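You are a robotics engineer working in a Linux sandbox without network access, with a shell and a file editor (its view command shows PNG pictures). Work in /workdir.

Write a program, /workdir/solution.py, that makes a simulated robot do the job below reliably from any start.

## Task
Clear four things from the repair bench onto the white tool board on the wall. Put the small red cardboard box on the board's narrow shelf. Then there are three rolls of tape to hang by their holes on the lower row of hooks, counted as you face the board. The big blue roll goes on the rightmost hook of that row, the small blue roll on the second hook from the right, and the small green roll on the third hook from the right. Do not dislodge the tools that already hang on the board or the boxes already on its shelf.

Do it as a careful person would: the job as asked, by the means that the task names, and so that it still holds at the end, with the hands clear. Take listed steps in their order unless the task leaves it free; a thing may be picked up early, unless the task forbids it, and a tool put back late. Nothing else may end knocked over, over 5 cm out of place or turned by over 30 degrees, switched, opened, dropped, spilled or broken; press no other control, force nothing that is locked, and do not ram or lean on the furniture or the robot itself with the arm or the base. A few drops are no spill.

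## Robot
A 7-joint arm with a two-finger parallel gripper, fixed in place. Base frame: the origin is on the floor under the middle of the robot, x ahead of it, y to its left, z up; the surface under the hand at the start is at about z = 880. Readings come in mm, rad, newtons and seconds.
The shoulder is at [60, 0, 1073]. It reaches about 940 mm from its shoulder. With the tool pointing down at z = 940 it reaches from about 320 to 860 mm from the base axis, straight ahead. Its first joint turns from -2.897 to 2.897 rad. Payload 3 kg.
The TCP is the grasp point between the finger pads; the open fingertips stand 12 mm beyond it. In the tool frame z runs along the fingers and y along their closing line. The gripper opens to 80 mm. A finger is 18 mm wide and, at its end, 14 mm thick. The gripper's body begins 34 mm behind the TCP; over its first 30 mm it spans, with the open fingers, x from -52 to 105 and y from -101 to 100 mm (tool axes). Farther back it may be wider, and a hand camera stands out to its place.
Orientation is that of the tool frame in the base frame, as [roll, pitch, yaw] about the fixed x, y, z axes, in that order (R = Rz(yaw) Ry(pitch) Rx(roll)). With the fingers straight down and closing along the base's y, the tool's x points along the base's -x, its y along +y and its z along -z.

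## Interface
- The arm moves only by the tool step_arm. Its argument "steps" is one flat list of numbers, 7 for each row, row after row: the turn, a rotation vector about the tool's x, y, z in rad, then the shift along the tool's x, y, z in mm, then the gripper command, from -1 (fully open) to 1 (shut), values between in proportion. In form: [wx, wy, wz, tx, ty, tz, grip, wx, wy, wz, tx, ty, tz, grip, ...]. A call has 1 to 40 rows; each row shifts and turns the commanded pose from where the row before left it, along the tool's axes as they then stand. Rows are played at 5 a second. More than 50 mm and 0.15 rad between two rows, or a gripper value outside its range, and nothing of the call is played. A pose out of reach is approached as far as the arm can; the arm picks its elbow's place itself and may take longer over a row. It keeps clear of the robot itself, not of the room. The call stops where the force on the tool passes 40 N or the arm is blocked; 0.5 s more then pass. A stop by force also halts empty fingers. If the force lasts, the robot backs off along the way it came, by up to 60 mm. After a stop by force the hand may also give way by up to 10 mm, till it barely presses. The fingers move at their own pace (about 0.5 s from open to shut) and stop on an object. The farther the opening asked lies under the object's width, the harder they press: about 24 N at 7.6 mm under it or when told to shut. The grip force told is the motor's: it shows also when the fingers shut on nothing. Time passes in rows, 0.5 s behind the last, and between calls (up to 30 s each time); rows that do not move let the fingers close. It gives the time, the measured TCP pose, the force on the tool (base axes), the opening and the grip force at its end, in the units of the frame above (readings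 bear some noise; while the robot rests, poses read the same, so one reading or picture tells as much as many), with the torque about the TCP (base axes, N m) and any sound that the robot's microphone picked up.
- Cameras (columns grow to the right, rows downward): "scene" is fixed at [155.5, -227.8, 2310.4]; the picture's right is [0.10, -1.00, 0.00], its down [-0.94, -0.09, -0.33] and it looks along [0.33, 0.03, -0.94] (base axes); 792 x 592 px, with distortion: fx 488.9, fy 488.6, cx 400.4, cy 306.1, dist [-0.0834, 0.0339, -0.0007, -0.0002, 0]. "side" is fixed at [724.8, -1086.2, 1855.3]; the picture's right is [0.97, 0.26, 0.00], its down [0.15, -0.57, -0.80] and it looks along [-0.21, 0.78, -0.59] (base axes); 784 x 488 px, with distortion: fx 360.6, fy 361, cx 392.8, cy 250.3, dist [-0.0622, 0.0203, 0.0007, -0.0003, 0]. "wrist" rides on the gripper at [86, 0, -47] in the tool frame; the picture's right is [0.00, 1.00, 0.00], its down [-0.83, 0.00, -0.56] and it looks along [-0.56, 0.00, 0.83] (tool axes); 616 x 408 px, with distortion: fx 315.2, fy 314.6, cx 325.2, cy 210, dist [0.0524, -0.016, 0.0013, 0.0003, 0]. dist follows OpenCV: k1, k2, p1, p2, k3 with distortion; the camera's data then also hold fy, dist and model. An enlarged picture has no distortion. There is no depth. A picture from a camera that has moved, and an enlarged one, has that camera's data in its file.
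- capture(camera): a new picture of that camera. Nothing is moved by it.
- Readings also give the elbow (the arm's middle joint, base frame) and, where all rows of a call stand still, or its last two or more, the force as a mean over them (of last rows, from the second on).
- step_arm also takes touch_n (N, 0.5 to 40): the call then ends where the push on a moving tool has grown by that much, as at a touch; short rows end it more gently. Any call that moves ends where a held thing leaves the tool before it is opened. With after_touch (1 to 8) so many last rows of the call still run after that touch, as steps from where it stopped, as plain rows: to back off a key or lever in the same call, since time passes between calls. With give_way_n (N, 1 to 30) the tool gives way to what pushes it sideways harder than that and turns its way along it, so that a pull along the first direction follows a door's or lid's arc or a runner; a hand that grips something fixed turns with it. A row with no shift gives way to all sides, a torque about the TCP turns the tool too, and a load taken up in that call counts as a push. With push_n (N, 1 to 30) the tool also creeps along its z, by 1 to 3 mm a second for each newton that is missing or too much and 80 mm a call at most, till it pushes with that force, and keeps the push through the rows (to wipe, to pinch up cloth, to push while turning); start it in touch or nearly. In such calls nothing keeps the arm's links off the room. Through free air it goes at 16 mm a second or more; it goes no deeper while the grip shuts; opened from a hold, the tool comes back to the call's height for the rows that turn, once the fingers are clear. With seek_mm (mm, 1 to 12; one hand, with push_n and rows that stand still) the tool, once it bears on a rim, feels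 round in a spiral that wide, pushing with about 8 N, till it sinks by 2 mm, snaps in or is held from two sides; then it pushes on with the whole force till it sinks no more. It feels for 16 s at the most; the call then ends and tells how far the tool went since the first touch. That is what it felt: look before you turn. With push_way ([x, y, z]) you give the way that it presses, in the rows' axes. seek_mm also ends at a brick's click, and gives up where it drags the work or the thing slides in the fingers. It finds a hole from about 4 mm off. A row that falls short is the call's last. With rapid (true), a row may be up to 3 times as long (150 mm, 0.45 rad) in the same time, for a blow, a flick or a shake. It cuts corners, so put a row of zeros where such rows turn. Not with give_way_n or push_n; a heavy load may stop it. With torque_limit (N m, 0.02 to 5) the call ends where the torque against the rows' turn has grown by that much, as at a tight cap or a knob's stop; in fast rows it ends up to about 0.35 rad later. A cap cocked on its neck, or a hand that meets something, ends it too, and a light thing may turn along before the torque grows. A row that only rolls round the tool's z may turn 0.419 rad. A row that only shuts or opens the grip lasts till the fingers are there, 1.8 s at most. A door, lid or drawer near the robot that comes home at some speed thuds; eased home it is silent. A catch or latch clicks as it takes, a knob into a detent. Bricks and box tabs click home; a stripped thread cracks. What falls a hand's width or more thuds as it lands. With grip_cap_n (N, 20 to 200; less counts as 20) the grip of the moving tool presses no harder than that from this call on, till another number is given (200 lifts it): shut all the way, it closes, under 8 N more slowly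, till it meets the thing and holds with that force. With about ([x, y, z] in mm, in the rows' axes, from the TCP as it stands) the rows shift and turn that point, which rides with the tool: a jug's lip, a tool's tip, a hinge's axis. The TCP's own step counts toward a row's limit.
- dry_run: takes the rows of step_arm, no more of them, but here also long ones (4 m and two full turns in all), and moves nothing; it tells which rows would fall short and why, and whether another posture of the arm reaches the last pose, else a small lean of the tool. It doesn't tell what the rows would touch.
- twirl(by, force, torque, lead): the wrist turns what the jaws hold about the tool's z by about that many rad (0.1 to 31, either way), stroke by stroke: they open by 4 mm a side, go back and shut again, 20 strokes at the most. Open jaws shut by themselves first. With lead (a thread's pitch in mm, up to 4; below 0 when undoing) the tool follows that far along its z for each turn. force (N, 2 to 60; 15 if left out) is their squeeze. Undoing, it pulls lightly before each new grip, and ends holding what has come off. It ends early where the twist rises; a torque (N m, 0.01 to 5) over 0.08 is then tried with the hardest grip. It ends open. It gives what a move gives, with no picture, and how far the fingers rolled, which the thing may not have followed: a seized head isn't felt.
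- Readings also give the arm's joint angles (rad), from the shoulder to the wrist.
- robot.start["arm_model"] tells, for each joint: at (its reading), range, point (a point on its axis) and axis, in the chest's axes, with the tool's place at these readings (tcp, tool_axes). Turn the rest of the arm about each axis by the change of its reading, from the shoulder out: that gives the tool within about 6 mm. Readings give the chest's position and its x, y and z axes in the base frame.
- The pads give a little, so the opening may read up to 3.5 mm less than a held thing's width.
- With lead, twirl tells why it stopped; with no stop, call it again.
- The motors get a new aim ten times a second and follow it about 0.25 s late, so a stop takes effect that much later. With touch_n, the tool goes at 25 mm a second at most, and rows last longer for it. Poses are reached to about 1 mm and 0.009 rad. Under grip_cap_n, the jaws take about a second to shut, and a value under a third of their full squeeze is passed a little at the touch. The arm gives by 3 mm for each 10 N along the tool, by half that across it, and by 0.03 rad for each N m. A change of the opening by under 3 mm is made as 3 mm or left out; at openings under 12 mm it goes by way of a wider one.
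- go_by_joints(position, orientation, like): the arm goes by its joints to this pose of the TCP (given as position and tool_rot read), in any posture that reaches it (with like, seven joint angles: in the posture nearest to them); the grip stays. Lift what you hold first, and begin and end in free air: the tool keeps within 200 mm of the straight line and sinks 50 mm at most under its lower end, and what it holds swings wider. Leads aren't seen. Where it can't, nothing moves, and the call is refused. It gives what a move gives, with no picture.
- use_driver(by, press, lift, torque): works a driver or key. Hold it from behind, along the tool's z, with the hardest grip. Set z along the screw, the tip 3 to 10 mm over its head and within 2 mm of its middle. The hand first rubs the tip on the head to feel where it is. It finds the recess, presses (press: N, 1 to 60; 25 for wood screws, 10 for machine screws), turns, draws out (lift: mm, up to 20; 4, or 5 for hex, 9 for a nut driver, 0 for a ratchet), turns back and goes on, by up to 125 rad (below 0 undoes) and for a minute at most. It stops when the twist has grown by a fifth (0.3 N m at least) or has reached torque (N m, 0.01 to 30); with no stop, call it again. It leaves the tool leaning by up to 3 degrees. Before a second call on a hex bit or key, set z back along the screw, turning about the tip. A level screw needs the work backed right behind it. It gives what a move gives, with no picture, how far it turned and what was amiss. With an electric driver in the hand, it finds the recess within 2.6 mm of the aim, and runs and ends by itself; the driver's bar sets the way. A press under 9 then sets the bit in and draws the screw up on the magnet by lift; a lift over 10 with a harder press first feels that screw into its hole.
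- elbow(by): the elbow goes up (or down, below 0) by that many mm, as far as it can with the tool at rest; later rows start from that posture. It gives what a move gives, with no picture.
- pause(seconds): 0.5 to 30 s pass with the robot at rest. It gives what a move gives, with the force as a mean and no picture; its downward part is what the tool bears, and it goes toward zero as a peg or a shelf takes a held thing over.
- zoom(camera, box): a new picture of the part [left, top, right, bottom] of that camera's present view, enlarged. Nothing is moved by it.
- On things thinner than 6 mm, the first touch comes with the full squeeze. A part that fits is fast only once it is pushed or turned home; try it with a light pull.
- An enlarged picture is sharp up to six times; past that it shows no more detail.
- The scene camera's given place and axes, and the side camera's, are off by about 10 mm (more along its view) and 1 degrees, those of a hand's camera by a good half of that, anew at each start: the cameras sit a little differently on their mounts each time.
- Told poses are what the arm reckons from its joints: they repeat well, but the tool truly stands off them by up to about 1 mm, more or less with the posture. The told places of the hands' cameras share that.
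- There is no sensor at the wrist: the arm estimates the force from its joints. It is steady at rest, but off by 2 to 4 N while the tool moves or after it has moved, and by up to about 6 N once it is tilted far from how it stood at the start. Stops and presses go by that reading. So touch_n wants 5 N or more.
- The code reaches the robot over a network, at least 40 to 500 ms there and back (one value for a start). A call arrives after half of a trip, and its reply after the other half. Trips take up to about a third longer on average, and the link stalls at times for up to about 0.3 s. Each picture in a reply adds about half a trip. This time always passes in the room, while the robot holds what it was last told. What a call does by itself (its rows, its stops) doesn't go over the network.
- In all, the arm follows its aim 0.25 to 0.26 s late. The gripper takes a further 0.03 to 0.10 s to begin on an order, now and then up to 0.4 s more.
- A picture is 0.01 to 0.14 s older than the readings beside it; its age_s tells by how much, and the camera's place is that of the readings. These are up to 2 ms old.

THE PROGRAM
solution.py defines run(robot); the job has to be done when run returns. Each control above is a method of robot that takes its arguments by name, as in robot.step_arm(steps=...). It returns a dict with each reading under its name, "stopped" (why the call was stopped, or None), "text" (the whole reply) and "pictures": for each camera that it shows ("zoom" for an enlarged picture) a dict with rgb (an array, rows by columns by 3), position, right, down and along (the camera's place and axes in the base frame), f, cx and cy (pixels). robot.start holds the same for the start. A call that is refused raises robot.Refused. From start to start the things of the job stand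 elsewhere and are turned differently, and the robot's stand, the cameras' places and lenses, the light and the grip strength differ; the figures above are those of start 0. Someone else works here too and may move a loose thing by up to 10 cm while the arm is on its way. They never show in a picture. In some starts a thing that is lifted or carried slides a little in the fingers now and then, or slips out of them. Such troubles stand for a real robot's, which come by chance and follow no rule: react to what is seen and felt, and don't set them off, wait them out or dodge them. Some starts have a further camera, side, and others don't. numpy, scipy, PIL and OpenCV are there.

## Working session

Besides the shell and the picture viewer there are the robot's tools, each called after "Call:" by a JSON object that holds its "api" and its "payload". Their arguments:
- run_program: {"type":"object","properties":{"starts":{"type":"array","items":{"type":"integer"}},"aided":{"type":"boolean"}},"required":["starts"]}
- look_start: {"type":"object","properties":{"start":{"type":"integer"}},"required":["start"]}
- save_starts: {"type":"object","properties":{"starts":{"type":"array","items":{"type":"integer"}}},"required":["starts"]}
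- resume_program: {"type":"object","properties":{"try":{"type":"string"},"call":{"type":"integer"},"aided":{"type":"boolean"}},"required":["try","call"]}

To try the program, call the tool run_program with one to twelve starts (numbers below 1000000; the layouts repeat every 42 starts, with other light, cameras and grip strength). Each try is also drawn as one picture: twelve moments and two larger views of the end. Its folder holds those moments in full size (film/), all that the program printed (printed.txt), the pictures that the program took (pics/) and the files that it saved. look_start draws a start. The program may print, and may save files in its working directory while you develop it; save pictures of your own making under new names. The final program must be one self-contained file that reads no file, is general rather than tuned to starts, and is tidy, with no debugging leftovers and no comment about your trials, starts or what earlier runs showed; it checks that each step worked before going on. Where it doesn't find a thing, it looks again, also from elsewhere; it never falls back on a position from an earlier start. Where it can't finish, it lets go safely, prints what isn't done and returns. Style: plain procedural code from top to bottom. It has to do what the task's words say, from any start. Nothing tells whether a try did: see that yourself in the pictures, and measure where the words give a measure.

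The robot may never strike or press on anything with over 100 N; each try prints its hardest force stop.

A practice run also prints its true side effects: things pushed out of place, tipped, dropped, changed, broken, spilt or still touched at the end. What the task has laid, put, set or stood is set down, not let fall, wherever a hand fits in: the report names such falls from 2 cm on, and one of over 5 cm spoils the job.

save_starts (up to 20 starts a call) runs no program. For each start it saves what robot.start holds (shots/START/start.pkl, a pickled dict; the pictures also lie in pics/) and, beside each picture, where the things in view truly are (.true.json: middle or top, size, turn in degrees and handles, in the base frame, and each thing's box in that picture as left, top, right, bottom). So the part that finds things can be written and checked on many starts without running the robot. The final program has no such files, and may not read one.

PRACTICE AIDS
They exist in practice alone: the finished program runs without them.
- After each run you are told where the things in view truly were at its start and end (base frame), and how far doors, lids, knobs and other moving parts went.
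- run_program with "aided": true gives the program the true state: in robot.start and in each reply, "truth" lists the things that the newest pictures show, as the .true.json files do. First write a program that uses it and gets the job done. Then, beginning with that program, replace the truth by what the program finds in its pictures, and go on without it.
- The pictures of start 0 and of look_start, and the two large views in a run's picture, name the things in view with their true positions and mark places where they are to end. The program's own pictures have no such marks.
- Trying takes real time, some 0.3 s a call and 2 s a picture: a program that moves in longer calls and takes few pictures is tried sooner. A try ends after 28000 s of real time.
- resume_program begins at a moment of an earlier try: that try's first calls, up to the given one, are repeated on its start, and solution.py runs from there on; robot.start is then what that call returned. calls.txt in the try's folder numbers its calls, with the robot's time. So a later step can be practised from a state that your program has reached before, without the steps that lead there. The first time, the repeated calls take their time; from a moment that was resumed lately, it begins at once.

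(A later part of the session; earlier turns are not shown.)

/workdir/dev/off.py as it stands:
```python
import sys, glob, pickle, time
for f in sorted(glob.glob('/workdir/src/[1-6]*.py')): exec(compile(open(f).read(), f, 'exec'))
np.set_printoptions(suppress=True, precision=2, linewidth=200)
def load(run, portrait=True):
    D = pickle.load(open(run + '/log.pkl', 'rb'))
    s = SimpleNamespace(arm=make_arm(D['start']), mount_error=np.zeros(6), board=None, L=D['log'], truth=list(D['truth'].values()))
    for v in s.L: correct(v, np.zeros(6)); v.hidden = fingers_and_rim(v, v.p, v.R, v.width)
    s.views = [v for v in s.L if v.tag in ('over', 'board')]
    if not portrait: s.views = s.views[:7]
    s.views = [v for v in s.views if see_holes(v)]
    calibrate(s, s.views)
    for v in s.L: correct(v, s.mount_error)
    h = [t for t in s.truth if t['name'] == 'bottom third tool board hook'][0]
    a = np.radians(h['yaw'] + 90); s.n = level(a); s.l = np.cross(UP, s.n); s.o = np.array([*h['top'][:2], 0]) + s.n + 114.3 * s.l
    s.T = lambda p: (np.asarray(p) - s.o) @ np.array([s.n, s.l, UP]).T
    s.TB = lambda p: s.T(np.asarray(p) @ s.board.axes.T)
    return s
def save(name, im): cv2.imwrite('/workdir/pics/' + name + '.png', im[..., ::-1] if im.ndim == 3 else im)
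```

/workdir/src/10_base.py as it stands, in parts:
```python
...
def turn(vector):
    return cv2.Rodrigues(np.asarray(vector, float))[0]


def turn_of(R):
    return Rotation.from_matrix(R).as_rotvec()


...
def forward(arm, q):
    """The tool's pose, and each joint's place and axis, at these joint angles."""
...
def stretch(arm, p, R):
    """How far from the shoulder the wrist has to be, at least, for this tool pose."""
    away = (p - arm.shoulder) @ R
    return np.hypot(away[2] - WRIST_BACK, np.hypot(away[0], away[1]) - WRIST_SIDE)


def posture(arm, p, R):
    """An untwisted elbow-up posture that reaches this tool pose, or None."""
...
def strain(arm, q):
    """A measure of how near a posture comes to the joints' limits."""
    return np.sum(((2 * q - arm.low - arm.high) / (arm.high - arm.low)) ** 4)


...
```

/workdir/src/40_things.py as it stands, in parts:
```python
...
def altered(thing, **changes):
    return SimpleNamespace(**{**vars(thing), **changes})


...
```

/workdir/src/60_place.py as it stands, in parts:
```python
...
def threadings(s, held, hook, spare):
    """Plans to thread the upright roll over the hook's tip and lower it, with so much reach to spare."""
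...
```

View /workdir/pics/a1.png

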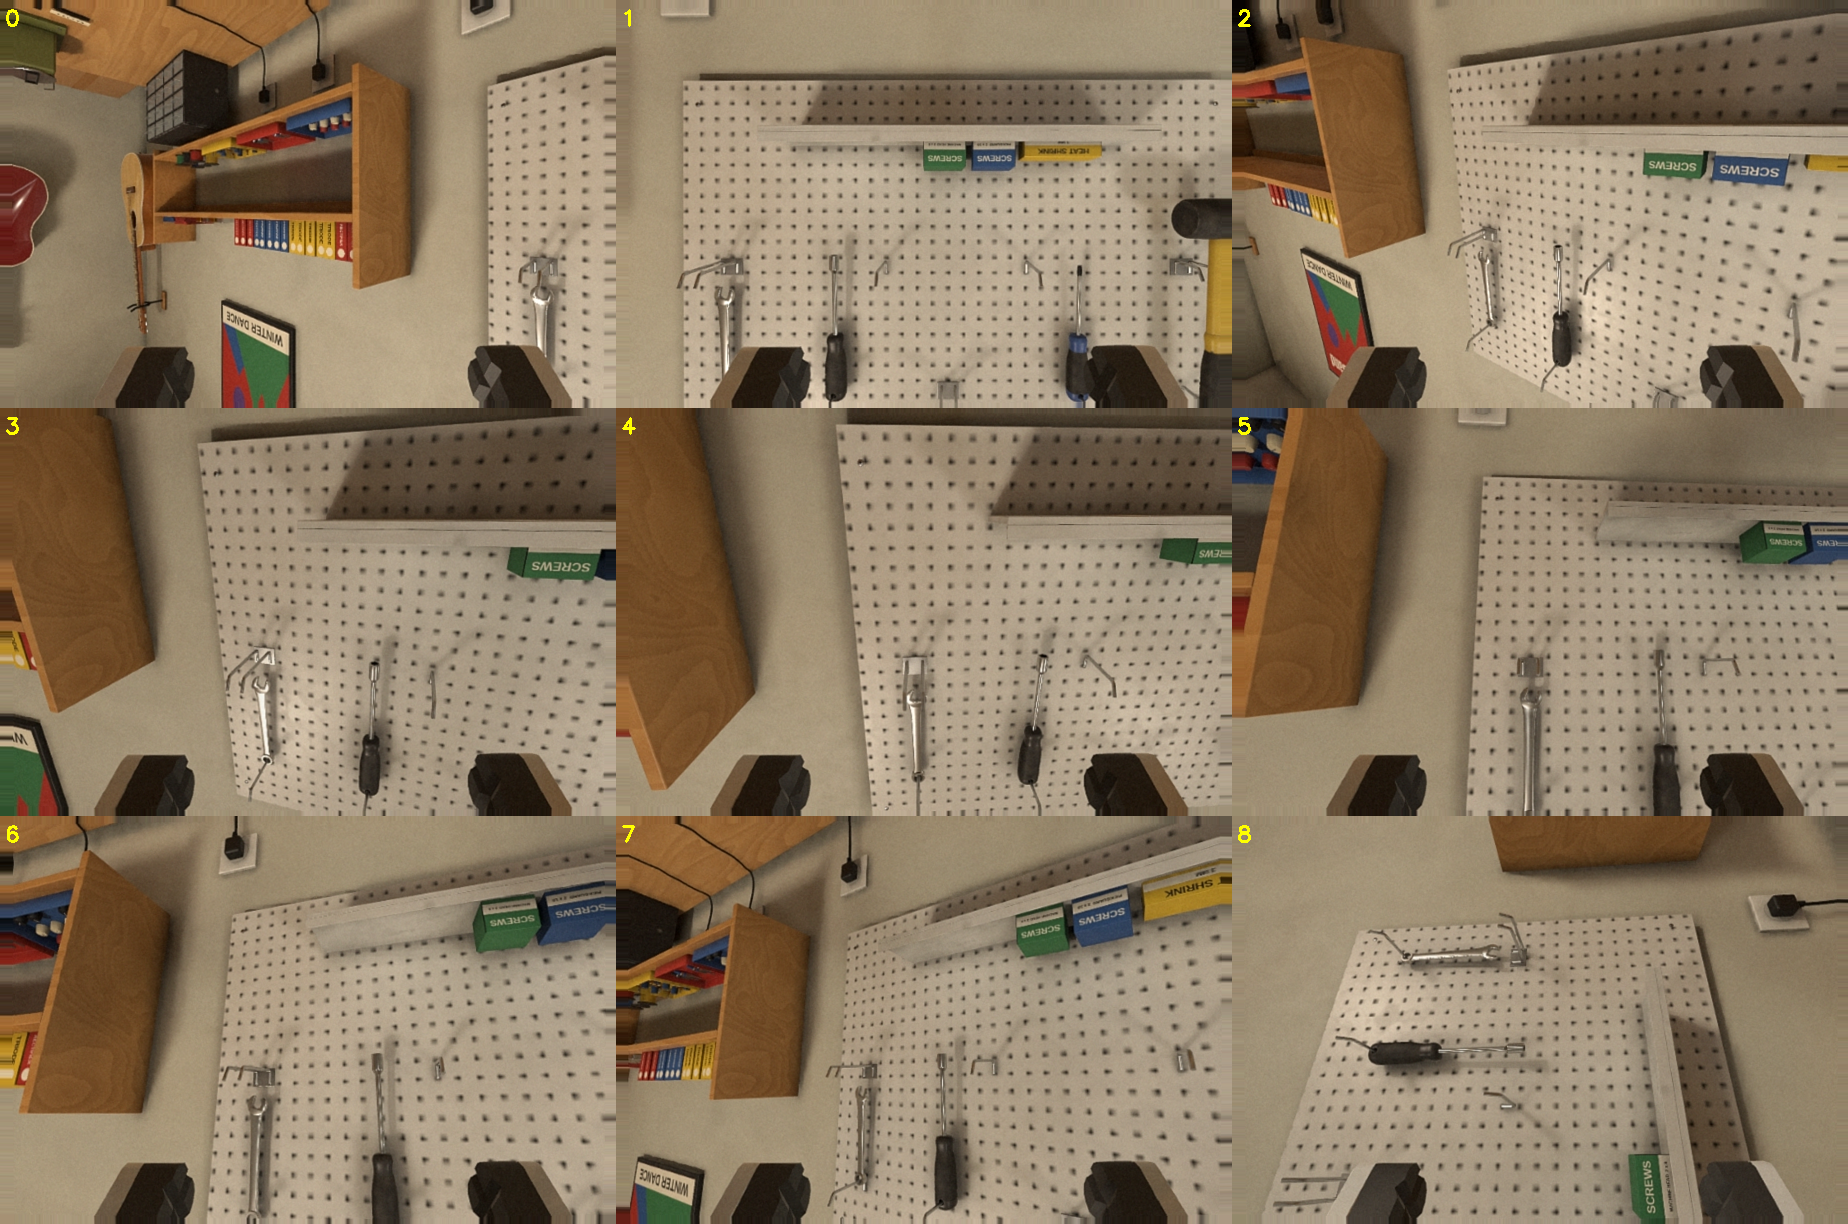

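View /workdir/pics/m0.png

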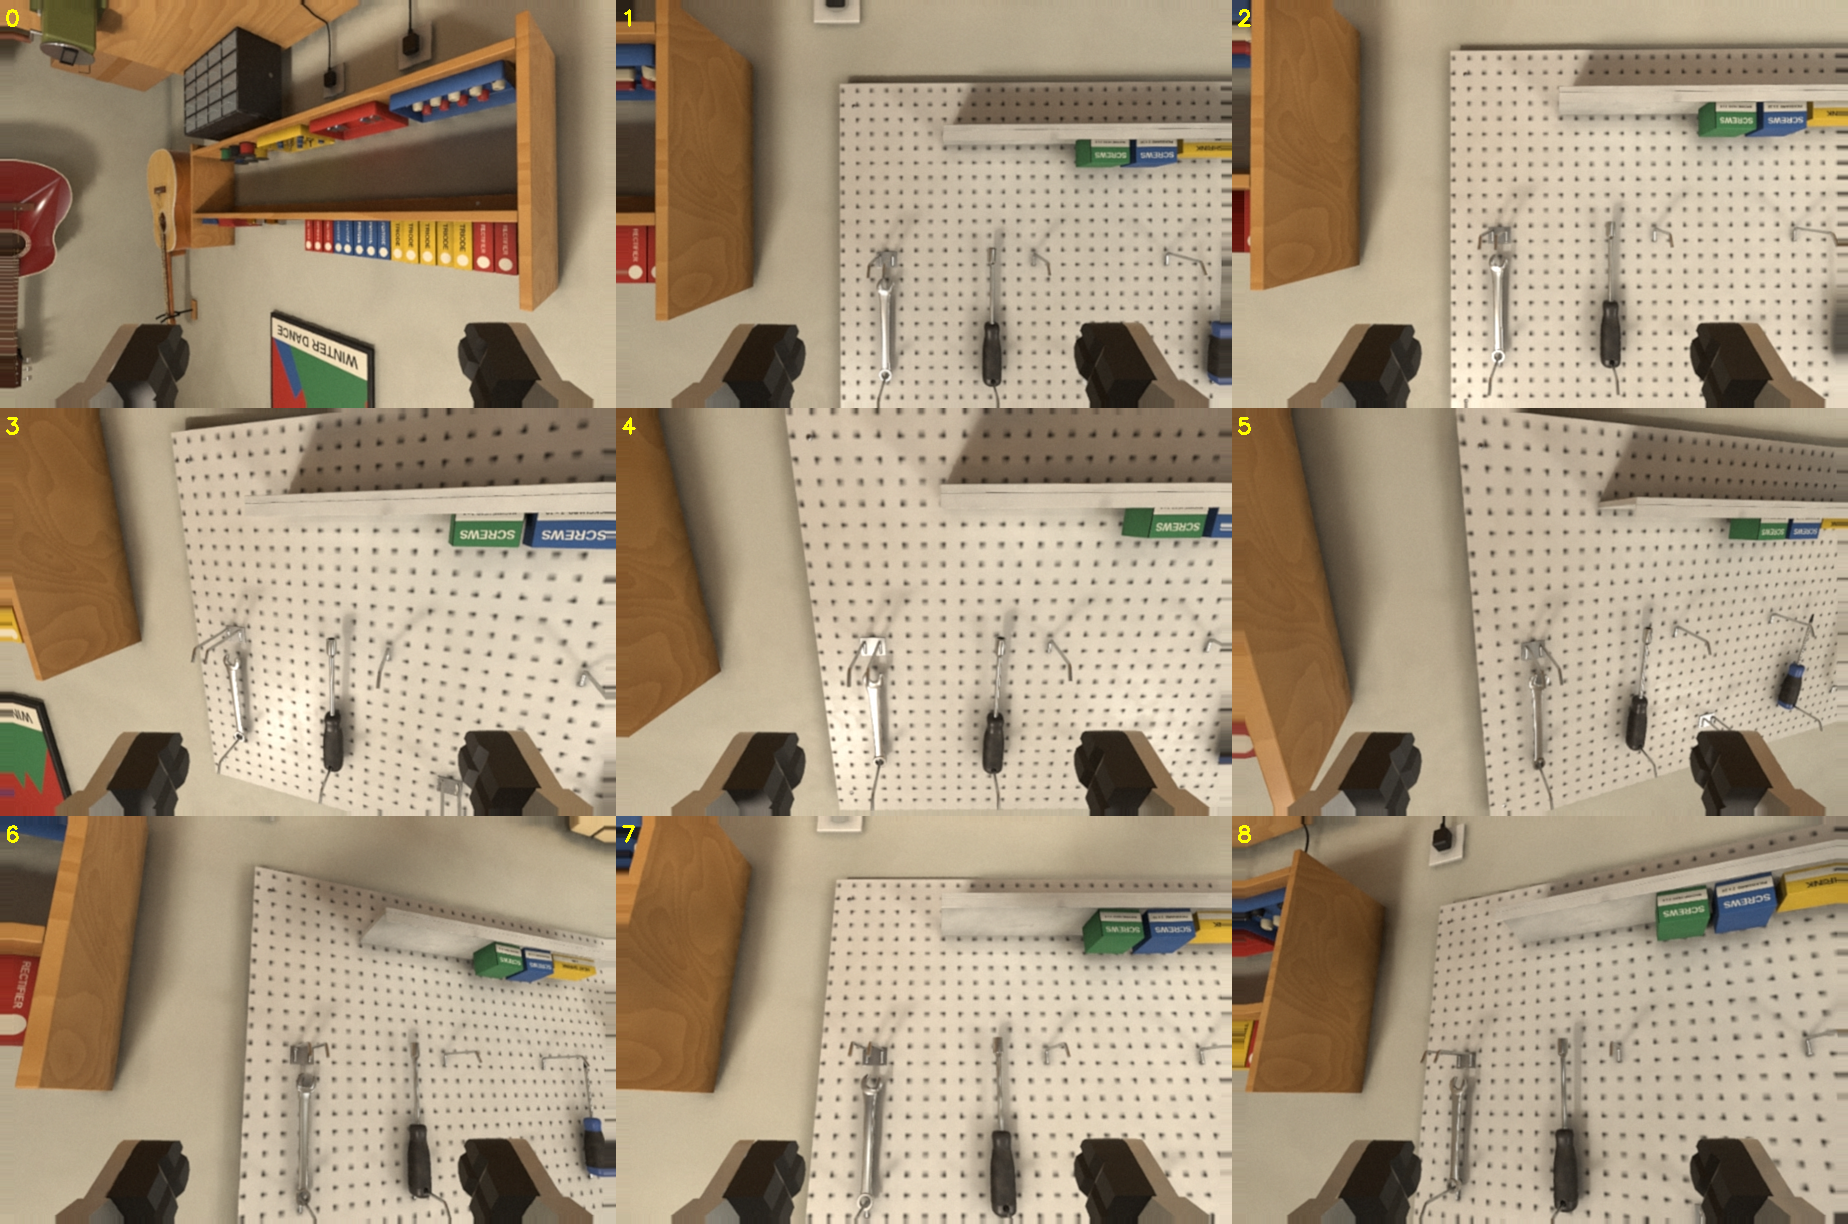

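```bash
cd /workdir; cat > dev/t14.py <<'E'
exec(open('/workdir/dev/off.py').read())
for run in sorted(glob.glob('runs/01[56]*')):
    D=pickle.load(open(run+'/log.pkl','rb')); L=D['log']; s=SimpleNamespace(**D['s'])
    out=[]
    for i,v in enumerate(L[:3]):
        if hasattr(v,'places'):
            P=v.places@s.board.axes
            out.append((i,len(P),P.min(0).round(),P.max(0).round(),np.degrees(np.arcsin(v.inward@s.board.left)).round(1)))
    print(run,s.board.low.round(),s.board.high.round(),(s.arm.shoulder@s.board.axes).round())
    for o in out[:2]: print('    ',*o)
E
python dev/t14.py
```

```text
runs/015_start14 [ 926. -315. 1212.] [ 926.  549. 1797.] [  42.  -43. 1073.]
     1 529 [ 913. -319. 1211.] [ 924.  420. 1747.] -0.6
     2 511 [ 913. -319. 1211.] [ 924.  395. 1773.] -0.6
runs/015_start4 [ 876. -363. 1212.] [ 876.  500. 1796.] [  43.  -42. 1073.]
     1 503 [ 868. -363. 1215.] [ 873.  399. 1724.] 0.2
     2 582 [ 867. -363. 1215.] [ 873.  424. 1750.] 0.2
runs/015_start57 [ 875. -266. 1213.] [ 875.  598. 1797.] [  42.  -42. 1073.]
     1 450 [ 881. -263. 1216.] [ 883.  397. 1724.] -0.1
     2 479 [ 880. -263. 1216.] [ 883.  397. 1750.] -0.2
runs/015_start7 [ 926. -215. 1212.] [ 926.  649. 1797.] [  42.  -42. 1073.]
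     1 492 [ 923. -219. 1216.] [ 925.  443. 1751.] 0.1
     2 491 [ 923. -219. 1216.] [ 925.  418. 1777.] 0.1
runs/016_start1 [ 875. -465. 1213.] [ 875.  347. 1797.] [  42.  -43. 1073.]
     0 103 [ 869. -814. 1189.] [ 873. -331. 1748.] 0.1
     1 585 [ 866. -465. 1214.] [ 869.  400. 1725.] 0.1
runs/016_start11 [ 926. -214. 1212.] [ 926.  548. 1797.] [  42.  -42. 1073.]
     1 471 [ 917. -341. 1214.] [ 923.  421. 1750.] 0.0
     2 468 [ 916. -216. 1213.] [ 923.  396. 1775.] 0.0
runs/016_start13 [ 876. -315. 1213.] [ 876.  549. 1797.] [  43.  -42. 1073.]
     1 479 [ 878. -310. 1207.] [ 884.  404. 1720.] 0.4
     2 507 [ 878. -310. 1207.] [ 884.  404. 1745.] 0.4
runs/016_start17 [ 926. -316. 1213.] [ 926.  547. 1797.] [  43.  -43. 1073.]
     1 541 [ 932. -316. 1209.] [ 936.  447. 1744.] -0.0
     2 510 [ 932. -316. 1209.] [ 936.  396. 1769.] -0.0
runs/016_start18 [ 877. -265. 1213.] [ 877.  573. 1797.] [  60.    0. 1073.]
     0 457 [ 876. -291. 1201.] [ 877.  421. 1712.] -0.0
     1 500 [ 876. -268. 1201.] [ 877.  446. 1738.] -0.0
runs/016_start3 [ 876. -265. 1213.] [ 876.  599. 1797.] [  42.  -43. 1073.]
     1 445 [ 879. -268. 1206.] [ 890.  393. 1715.] -0.7
     2 467 [ 879. -268. 1205.] [ 890.  393. 1741.] -0.7
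runs/016_start7 [ 926. -215. 1212.] [ 926.  624. 1797.] [  42.  -42. 1073.]
     1 495 [ 923. -294. 1215.] [ 925.  443. 1751.] 0.0
     2 476 [ 923. -219. 1216.] [ 925.  393. 1777.] 0.1
runs/016_start9 [ 873. -264. 1214.] [ 873.  599. 1798.] [  60.    0. 1073.]
     0 452 [ 875. -268. 1213.] [ 878.  419. 1697.] -0.1
     1 514 [ 875. -268. 1213.] [ 878.  444. 1748.] -0.1
```

```bash
cd /workdir; cat > dev/t15.py <<'E'
exec(open('/workdir/dev/off.py').read())
run='runs/016_start11'
D=pickle.load(open(run+'/log.pkl','rb')); L=D['log']; s=SimpleNamespace(**D['s'])
print(s.arm.low,s.arm.high)
for i in range(46,52): print(i,L[i].tag,L[i].q,L[i].p)
held=L[48].before if hasattr(L[48],'before') else None
held=[v for v in L[44:49] if v.tag=='hand ref'][0].before
for sgn in (1,-1):
  h=altered(held,centre=held.centre*[1,sgn,1])
  pl=list(threadings(s,h,s.hooks[0],3))
  res=[]
  for p in pl:
    if p.cost>-5: continue
    qs=[posture(s.arm,*x) for x in p.poses]
    if any(q is None for q in qs) or np.ptp(qs,axis=0).max()>1.8: continue
    res.append((p.cost+10*max(strain(s.arm,q) for q in qs),p.cost,qs,p))
  res.sort(key=lambda r:r[0])
  print('side',h.centre)
  for r in res[:5]: print(round(r[0],1),round(r[1],1),r[2][0].round(1),r[2][1].round(1),r[2][2].round(1),(s.board.axes.T@r[3].poses[0][1])[:,0].round(1), 'stretch %.0f'%stretch(s.arm,*r[3].poses[2]))
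E
python dev/t15.py; grep -h "let go" runs/01[4-6]*/printed.txt | grep "w 1[0-9]\." | grep -v " 89[0-9]"; grep -n "dry_run" -r dev/*.py runs/*/calls.txt | head
```

```text
[-2.86 -1.73 -2.86  0.1  -2.86 -0.58 -3.65] [2.86 1.73 2.86 3.04 2.86 3.12 2.08]
46 confirm [ 0.13 -0.07 -0.04  2.31 -0.    0.9  -3.31] [ 557.5   44.2 1013.4]
47 confirm [ 0.13  0.04 -0.04  2.38  0.    0.72 -3.32] [557.4  44.4 943. ]
48 hand ref [ 0.13  0.14 -0.04  2.4   0.01  0.61 -3.33] [557.2  44.1 899.2]
49 hand big blue roll [ 1.29 -0.3  -0.55  2.1  -0.1  -0.28 -0.84] [ 526.1  378.9 1457.8]
50 hand big blue roll [ 0.77  0.43 -0.42  0.99 -1.71 -0.43  1.16] [ 632.4  484.7 1457. ]
51 hand big blue roll [ 0.13 -0.14 -0.04  2.08 -0.02  1.27 -3.3 ] [ 558.    44.9 1123. ]
side [ -0.04 -47.07   6.75]
-6.5 -12.0 [ 1.3 -0.3 -0.5  2.1 -0.2 -0.3 -0.8] [ 0.6  0.5  0.2  1.1  0.3 -0.  -1.2] [ 0.5  0.5  0.3  1.2  0.2 -0.1 -1.1] [ 0.  -0.7 -0.7] stretch 670
-5.9 -12.0 [ 1.4 -0.3 -0.7  2.1 -0.2 -0.3 -1.3] [ 0.5  0.5  0.4  1.2  0.4 -0.1 -1.9] [ 0.4  0.5  0.5  1.2  0.2 -0.1 -1.7] [ 0.  -1.  -0.3] stretch 667
-5.3 -12.0 [ 1.6 -0.4 -0.8  2.1  0.  -0.3 -2.1] [ 0.5  0.5  0.4  1.1  0.6 -0.  -2.6] [ 0.3  0.5  0.6  1.2  0.4 -0.1 -2.5] [ 0.  -1.   0.2] stretch 669
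-3.6 -8.8 [ 0.5 -0.2  0.2  2.1  0.2 -0.3 -0.9] [ 0.8  0.5 -0.2  1.1 -0.2 -0.  -0.4] [ 0.9  0.5 -0.3  1.2 -0.2 -0.1 -0.5] [-0.1 -0.7 -0.7] stretch 674
-3.1 -8.8 [ 0.6 -0.2  0.   2.1  0.  -0.3 -1.3] [ 0.8  0.5 -0.2  1.2 -0.1 -0.1 -1.1] [ 0.8  0.5 -0.2  1.2 -0.  -0.1 -1.2] [-0.1 -1.  -0.3] stretch 668
side [-0.04 47.07  6.75]
-5.9 -12.0 [ 1.7 -0.4 -0.9  2.1  0.3 -0.2  0.2] [ 0.5  0.5  0.3  1.   0.7  0.  -0. ] [ 0.5  0.5  0.4  1.1  0.8 -0.  -0.2] [-0.   0.7 -0.7] stretch 677
-4.2 -12.0 [ 1.6 -0.4 -0.8  2.1  0.  -0.3  1. ] [ 0.5  0.5  0.4  1.1  0.6 -0.   0.5] [ 0.3  0.5  0.6  1.2  0.4 -0.1  0.6] [-0.   1.  -0.2] stretch 669
-2.1 -8.8 [ 1.  -0.2 -0.4  2.1 -0.3 -0.3  0.9] [ 0.6  0.5  0.1  1.1  0.1 -0.1  0.7] [ 0.6  0.5  0.1  1.2  0.  -0.1  0.7] [ 0.1  0.7 -0.7] stretch 672
-1.9 -8.0 [ 1.7 -0.4 -0.9  2.1  0.3 -0.2  0.2] [ 0.5  0.5  0.3  1.1  0.7  0.  -0.1] [ 0.5  0.5  0.4  1.1  0.8 -0.  -0.2] [-0.   0.7 -0.7] stretch 677
-0.2 -8.0 [ 1.6 -0.4 -0.8  2.1  0.  -0.3  1. ] [ 0.5  0.5  0.4  1.1  0.6 -0.   0.5] [ 0.3  0.5  0.6  1.2  0.4 -0.1  0.6] [-0.   1.  -0.2] stretch 669
   let go at [ 743.2  406.  1469.5] w 18.6 stretch 649 [ 0.5  0.4  0.1  1.2  1.5  0.2 -0.8]
   let go at [ 777.7  440.5 1469. ] w 18.5 stretch 680 [ 0.6  0.5 -0.   1.   1.3  0.2  0.5]
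   let go at [ 423.7  765.3 1506.6] w 18.5 stretch 697 [ 1.1  0.6  0.   0.8  2.1  0.4 -0.8]
   let go at [ 815.  -188.1 1470. ] w 18.6 stretch 644 [-0.3  0.3  0.   1.2  1.5  0.2 -1.1]
   let go at [ 707.3  441.2 1468.9] w 18.7 stretch 638 [ 0.6  0.3  0.1  1.2  1.5  0.1 -0.8]
   let go at [ 707.2  512.  1469.8] w 18.6 stretch 679 [ 1.   0.6 -0.5  1.   1.4  0.2 -0.4]
   let go at [ 350.5  832.3 1505.2] w 18.2 stretch 719 [ 1.   1.1  1.4  0.4  0.2  0.2 -0.1]
   let go at [ 809.4 -189.4 1470. ] w 18.6 stretch 641 [-0.3  0.3 -0.   1.3  1.5  0.3 -0.9]
dev/far2.py:25:        print(m,S.robot.dry_run(steps=[float(v) for r in rows_to(S.p,S.R,C-R@off,R,1,10) for v in r])['text'])
dev/far3.py:33:        print(m,S.robot.dry_run(steps=[float(v) for r in rows_to(S.p,S.R,C-R@off,R,1,10) for v in r])['text'])
dev/far4.py:19:        print(m,S.robot.dry_run(steps=[float(v) for r in rows_to(S.p,S.R,C-R@off,R,1,10) for v in r])['text'])
runs/008_start7/calls.txt:27:27 44.9 s dry_run
runs/008_start7/calls.txt:28:28 45.0 s dry_run
runs/008_start7/calls.txt:29:29 45.1 s dry_run
runs/008_start7/calls.txt:30:30 45.3 s dry_run
runs/008_start7/calls.txt:31:31 45.4 s dry_run
runs/008_start7/calls.txt:32:32 45.5 s dry_run
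runs/009_start7/calls.txt:27:27 44.9 s dry_run
```

```bash
cd /workdir; grep -v "^ *$" runs/008_start7/printed.txt | cut -c1-400 | head -20; cat > dev/t16.py <<'E'
exec(open('/workdir/dev/off.py').read())
def track(arm,q,p,R,n=30,pull=None):
    p0,R0=forward(arm,q)[:2]; spin=turn_of(R0.T@R); q=q.copy()
    for k in range(1,n+1):
        pk=p0+(p-p0)*k/n; Rk=R0@turn(spin*k/n)
        for _ in range(3):
            tcp,Q,pts,ax=forward(arm,q)
            e=np.r_[pk-tcp,300*turn_of(Rk@Q.T)]
            J=np.vstack([np.cross(ax,tcp-pts).T,300*ax.T])
            pl=np.zeros(7) if pull is None else pull(q)
            q=q+pl+J.T@np.linalg.solve(J@J.T+20*np.eye(6),e-J@pl)
    return q
for run in sorted(glob.glob('runs/016*')):
    D=pickle.load(open(run+'/log.pkl','rb')); L=D['log']; s=SimpleNamespace(**D['s'])
    for a,b in zip(L,L[1:]):
        if a.tag.startswith('hand') and b.tag.startswith('hand') and a.p[2]>1300 and b.p[2]>1300 and np.linalg.norm(a.p-b.p)>80:
            print(run[-7:],a.tag[5:14],a.q.round(1),'->',b.q.round(1),'sim',track(s.arm,a.q,b.p,b.R).round(1))
E
python dev/t16.py
```

```text
line  err [0.  0.5 0.1] [ 0.08 -0.08 -0.  ] q [-0.77 -0.26 -0.01  2.7   1.57  1.57 -0.86] F [1.9, 1.2, 0.8] w 18.2 None t 38.9
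travel  ik [ 0.81 -0.72 -0.16  2.9  -0.21 -0.5   1.65] 42.4 got [ 0.26 -0.9   0.45  2.59  2.42  0.33 -0.51] err [-0.8  0.5 -0.2] [-0.09  0.09  0.1 ] w 18.2 None t 41.8
travel  ik [ 1.15  0.17  0.07  1.4   2.26  0.58 -0.96] 0.0 got [ 1.12  0.17  0.09  1.4   2.26  0.58 -0.96] err [-0.   0.2  0.2] [ 0.14 -0.05  0.24] w 18.2 None t 44.6
[-19.16853297  -0.70159506  35.6564876 ] [-18.71942451   0.          33.94385534]
0 every row is in reach
2 every row is in reach
3 every row is in reach
4 every row is in reach
6 would fall short: row 11 (row 11: the arm is stretched; short by 5.0 mm and 0.0 rad; no clear posture reaches the last pose from here)
10 would fall short: row 11 (row 11: the arm is stretched; short by 10.0 mm and 0.0 rad; no clear posture reaches the last pose from here)
line  err [ 0.6 -0.9  0.1] [-0.02 -0.16 -0.22] q [ 1.    0.93  1.1   0.44  0.57  0.24 -0.14] F [-0.3, 1.5, -1.4] w 18.2 None t 51.2
reach 996.7866307047933 994.0144115852778
line  err [ 0.6 -0.2 -0.8] [-0.34  0.36 -0.21] q [ 0.99  0.94  1.14  0.44  0.51  0.23 -0.1 ] F [0.0, 1.3, -3.1] w 18.2 None t 52.8
reach 996.9295134624916 994.0144115852778
line  err [-0.7 -0.   0.8] [0.36 0.12 0.31] q [ 0.98  0.98  1.25  0.44  0.43  0.23 -0.13] F [1.4, 0.2, -1.3] w 18.2 None t 54.6
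reach 997.2313058650974 994.0144115852778
line  err [ 0.2  0.3 -0.1] [-0.13 -0.04 -0.14] q [ 0.91  1.03  1.45  0.53  0.17  0.18 -0.06] F [0.4, 2.6, -1.7] w 18.2 None t 56.2
reach 997.2878447160913 994.0144115852778
line  err [0.3 0.5 0. ] [-0.24 -0.04 -0.29] q [ 0.92  1.05  1.46  0.52  0.17  0.18 -0.08] F [-0.1, 0.6, -0.8] w 18.2 None t 57.9
reach 997.525276828924 994.0144115852778
start11 red box [ 1.  -0.2  0.   1.8 -0.2  0.8 -1.3] -> [ 0.9  0.3  0.   1.1 -0.1  1.  -1.4] sim [ 0.9  0.3 -0.   1.1 -0.1  1.  -1.4]
start11 big blue  [ 1.3 -0.3 -0.6  2.1 -0.1 -0.3 -0.8] -> [ 0.8  0.4 -0.4  1.  -1.7 -0.4  1.2] sim [ 3.1 -0.3 -2.3  1.5 -0.  -0.2 -1. ]
start11 big blue  [ 1.3 -0.3 -0.6  2.1 -0.2 -0.3 -0.7] -> [ 0.9  0.5 -0.7  0.8 -1.8 -0.5  1.4] sim [ 3.2 -0.3 -2.4  1.5 -0.  -0.2 -0.9]
start11 big blue  [ 1.4 -0.3 -0.6  2.1 -0.  -0.3 -1. ] -> [ 0.9  0.5 -0.6  0.9 -1.7 -0.5  1.3] sim [ 3.2 -0.3 -2.3  1.5  0.  -0.2 -1.1]
start11 big blue  [ 1.3 -0.3 -0.6  2.1 -0.  -0.3 -0.9] -> [ 0.8  0.4 -0.5  1.  -1.7 -0.4  1.2] sim [ 3.1 -0.3 -2.3  1.5  0.  -0.2 -1. ]
start11 big blue  [ 1.3 -0.3 -0.5  2.1 -0.  -0.3 -0.9] -> [ 0.9  0.5 -0.6  0.8 -1.8 -0.5  1.4] sim [ 3.2 -0.3 -2.4  1.5  0.  -0.2 -1. ]
start11 small blu [ 0.9 -0.2  0.1  1.8 -1.4  0.2  0. ] -> [ 0.8  0.4  0.2  1.1 -1.   0.1 -0.4] sim [ 0.8  0.4  0.1  1.1 -1.   0.1 -0.4]
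start13 red box [ 0.8 -0.4  0.   1.9  0.   0.9 -1.6] -> [ 0.7  0.1  0.   1.4  0.   1.  -1.6] sim [ 0.8  0.1  0.   1.4  0.   1.  -1.6]
start13 big blue  [ 0.4 -0.3 -0.   1.9  1.6  0.4 -0.9] -> [ 0.5  0.2  0.1  1.4  1.6  0.2 -0.8] sim [ 0.5  0.1  0.1  1.4  1.6  0.2 -0.8]
start13 small blu [ 0.5 -0.4  0.3  2.1 -0.2 -0.1 -0.7] -> [-1.5 -0.2  2.3  1.6 -0.2 -0.1 -0.7] sim [-1.5 -0.2  2.3  1.6 -0.2 -0.1 -0.7]
start13 small gre [ 0.7 -0.2  0.5  1.9 -0.5 -0.1 -1. ] -> [ 0.6  0.4  0.6  1.2 -0.8  0.  -1.1] sim [ 0.6  0.4  0.7  1.2 -0.9  0.1 -1. ]
start17 red box [ 0.8 -0.3  0.   1.8  0.   0.8 -1.6] -> [ 0.8  0.3  0.   1.2 -0.   0.9 -1.6] sim [ 0.8  0.3  0.   1.2 -0.   0.9 -1.6]
start17 big blue  [ 0.5 -0.2  0.1  1.8  1.7  0.3  0.1] -> [0.5 0.3 0.1 1.3 1.4 0.2 0.4] sim [0.5 0.3 0.1 1.3 1.4 0.2 0.4]
start17 small blu [ 0.4 -0.3  0.4  2.  -0.4 -0.1 -1.1] -> [ 0.   0.5  1.1  1.2 -1.5  0.3 -0.6] sim [-1.9 -0.3  2.7  1.4  0.  -0.  -1.5]
start17 small gre [ 1.   0.   0.2  1.4  2.3  0.4 -0.9] -> [ 1.1  0.2  0.   1.3  2.3  0.5 -0.9] sim [ 1.   0.2  0.1  1.3  2.3  0.5 -1. ]
start18 red box [-0.  -0.4  0.   2.   0.   0.9 -1.6] -> [-0.   0.1 -0.   1.5  0.   0.9 -1.6] sim [-0.   0.1  0.   1.5  0.   0.9 -1.6]
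start18 big blue  [-0.3 -0.3 -0.1  1.9  1.6  0.4 -1.1] -> [-0.3  0.1 -0.   1.4  1.6  0.3 -1.1] sim [-0.3  0.1  0.   1.4  1.6  0.3 -1.1]
start18 small blu [-0.3 -0.5  0.3  2.2 -0.3 -0.1 -1.1] -> [-1.8 -0.1  1.7  1.6 -0.4 -0.1 -0.9] sim [-1.8 -0.1  1.7  1.6 -0.4 -0.1 -0.9]
start18 small gre [ 0.5 -0.2  0.1  1.8 -1.9  0.6 -1.3] -> [ 0.4  0.2 -0.   1.2 -1.8  0.4 -1.4] sim [ 0.4  0.2 -0.   1.2 -1.8  0.4 -1.4]
_start3 red box [ 0.8 -0.4  0.   1.9 -0.   0.9 -1.5] -> [ 0.8  0.1  0.   1.4 -0.1  1.  -1.5] sim [ 0.8  0.1  0.   1.4 -0.1  1.  -1.5]
_start3 big blue  [ 0.6 -0.4 -0.   2.   1.7  0.3 -0.9] -> [ 0.6  0.1  0.   1.5  1.6  0.2 -0.8] sim [ 0.6  0.1  0.   1.5  1.6  0.2 -0.8]
_start3 small blu [ 0.3 -0.5  0.4  2.1 -0.5 -0.1 -0.4] -> [-1.4 -0.2  2.1  1.5 -0.5 -0.1 -0.4] sim [-1.4 -0.2  2.1  1.5 -0.5 -0.1 -0.4]
_start3 small gre [ 1.3 -0.1  0.1  1.7 -1.9  0.6 -1.4] -> [ 1.2  0.4  0.   1.  -1.7  0.4 -1.5] sim [ 1.2  0.4  0.   1.  -1.7  0.4 -1.5]
_start7 red box [ 1.  -0.2  0.   1.8 -0.2  0.8 -1.3] -> [ 0.9  0.3  0.   1.1 -0.1  1.  -1.4] sim [ 0.9  0.3  0.   1.1 -0.1  1.  -1.4]
_start7 big blue  [ 1.7 -0.4 -0.9  2.   0.3 -0.2  0.1] -> [ 1.1  0.3 -0.5  1.3  1.5  0.2 -0.6] sim [ 3.  -0.4 -2.2  1.4  0.3 -0.1  0.2]
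_start7 small blu [ 0.8 -0.2  0.1  1.8 -1.4  0.2  0.4] -> [ 0.8  0.4  0.2  1.1 -1.1  0.2  0. ] sim [ 0.8  0.4  0.2  1.1 -1.1  0.2  0. ]
_start7 small gre [ 1.3  0.1  0.1  1.3  2.1  0.4 -0.8] -> [ 1.2  0.3  0.1  1.2  2.2  0.5 -0.9] sim [ 1.2  0.3  0.   1.2  2.2  0.5 -0.9]
_start9 red box [ 0.  -0.4 -0.   2.  -0.   0.9 -1.6] -> [ 0.   0.   0.   1.5 -0.1  0.9 -1.5] sim [ 0.   0.   0.   1.5 -0.1  0.9 -1.5]
_start9 big blue  [-0.3 -0.4 -0.1  1.9  1.6  0.4 -1. ] -> [-0.3  0.1 -0.   1.5  1.5  0.3 -1. ] sim [-0.3  0.1 -0.   1.5  1.5  0.3 -1. ]
_start9 small blu [-0.3 -0.5  0.3  2.2 -0.2 -0.1 -0.9] -> [-1.9 -0.1  1.9  1.6 -0.3 -0.1 -0.9] sim [-1.9 -0.1  1.9  1.6 -0.3 -0.1 -0.9]
_start9 small gre [ 0.5 -0.3  0.   1.8 -1.9  0.5 -1.5] -> [ 0.4  0.2 -0.   1.2 -1.8  0.3 -1.6] sim [ 0.4  0.2 -0.   1.2 -1.8  0.3 -1.6]
```

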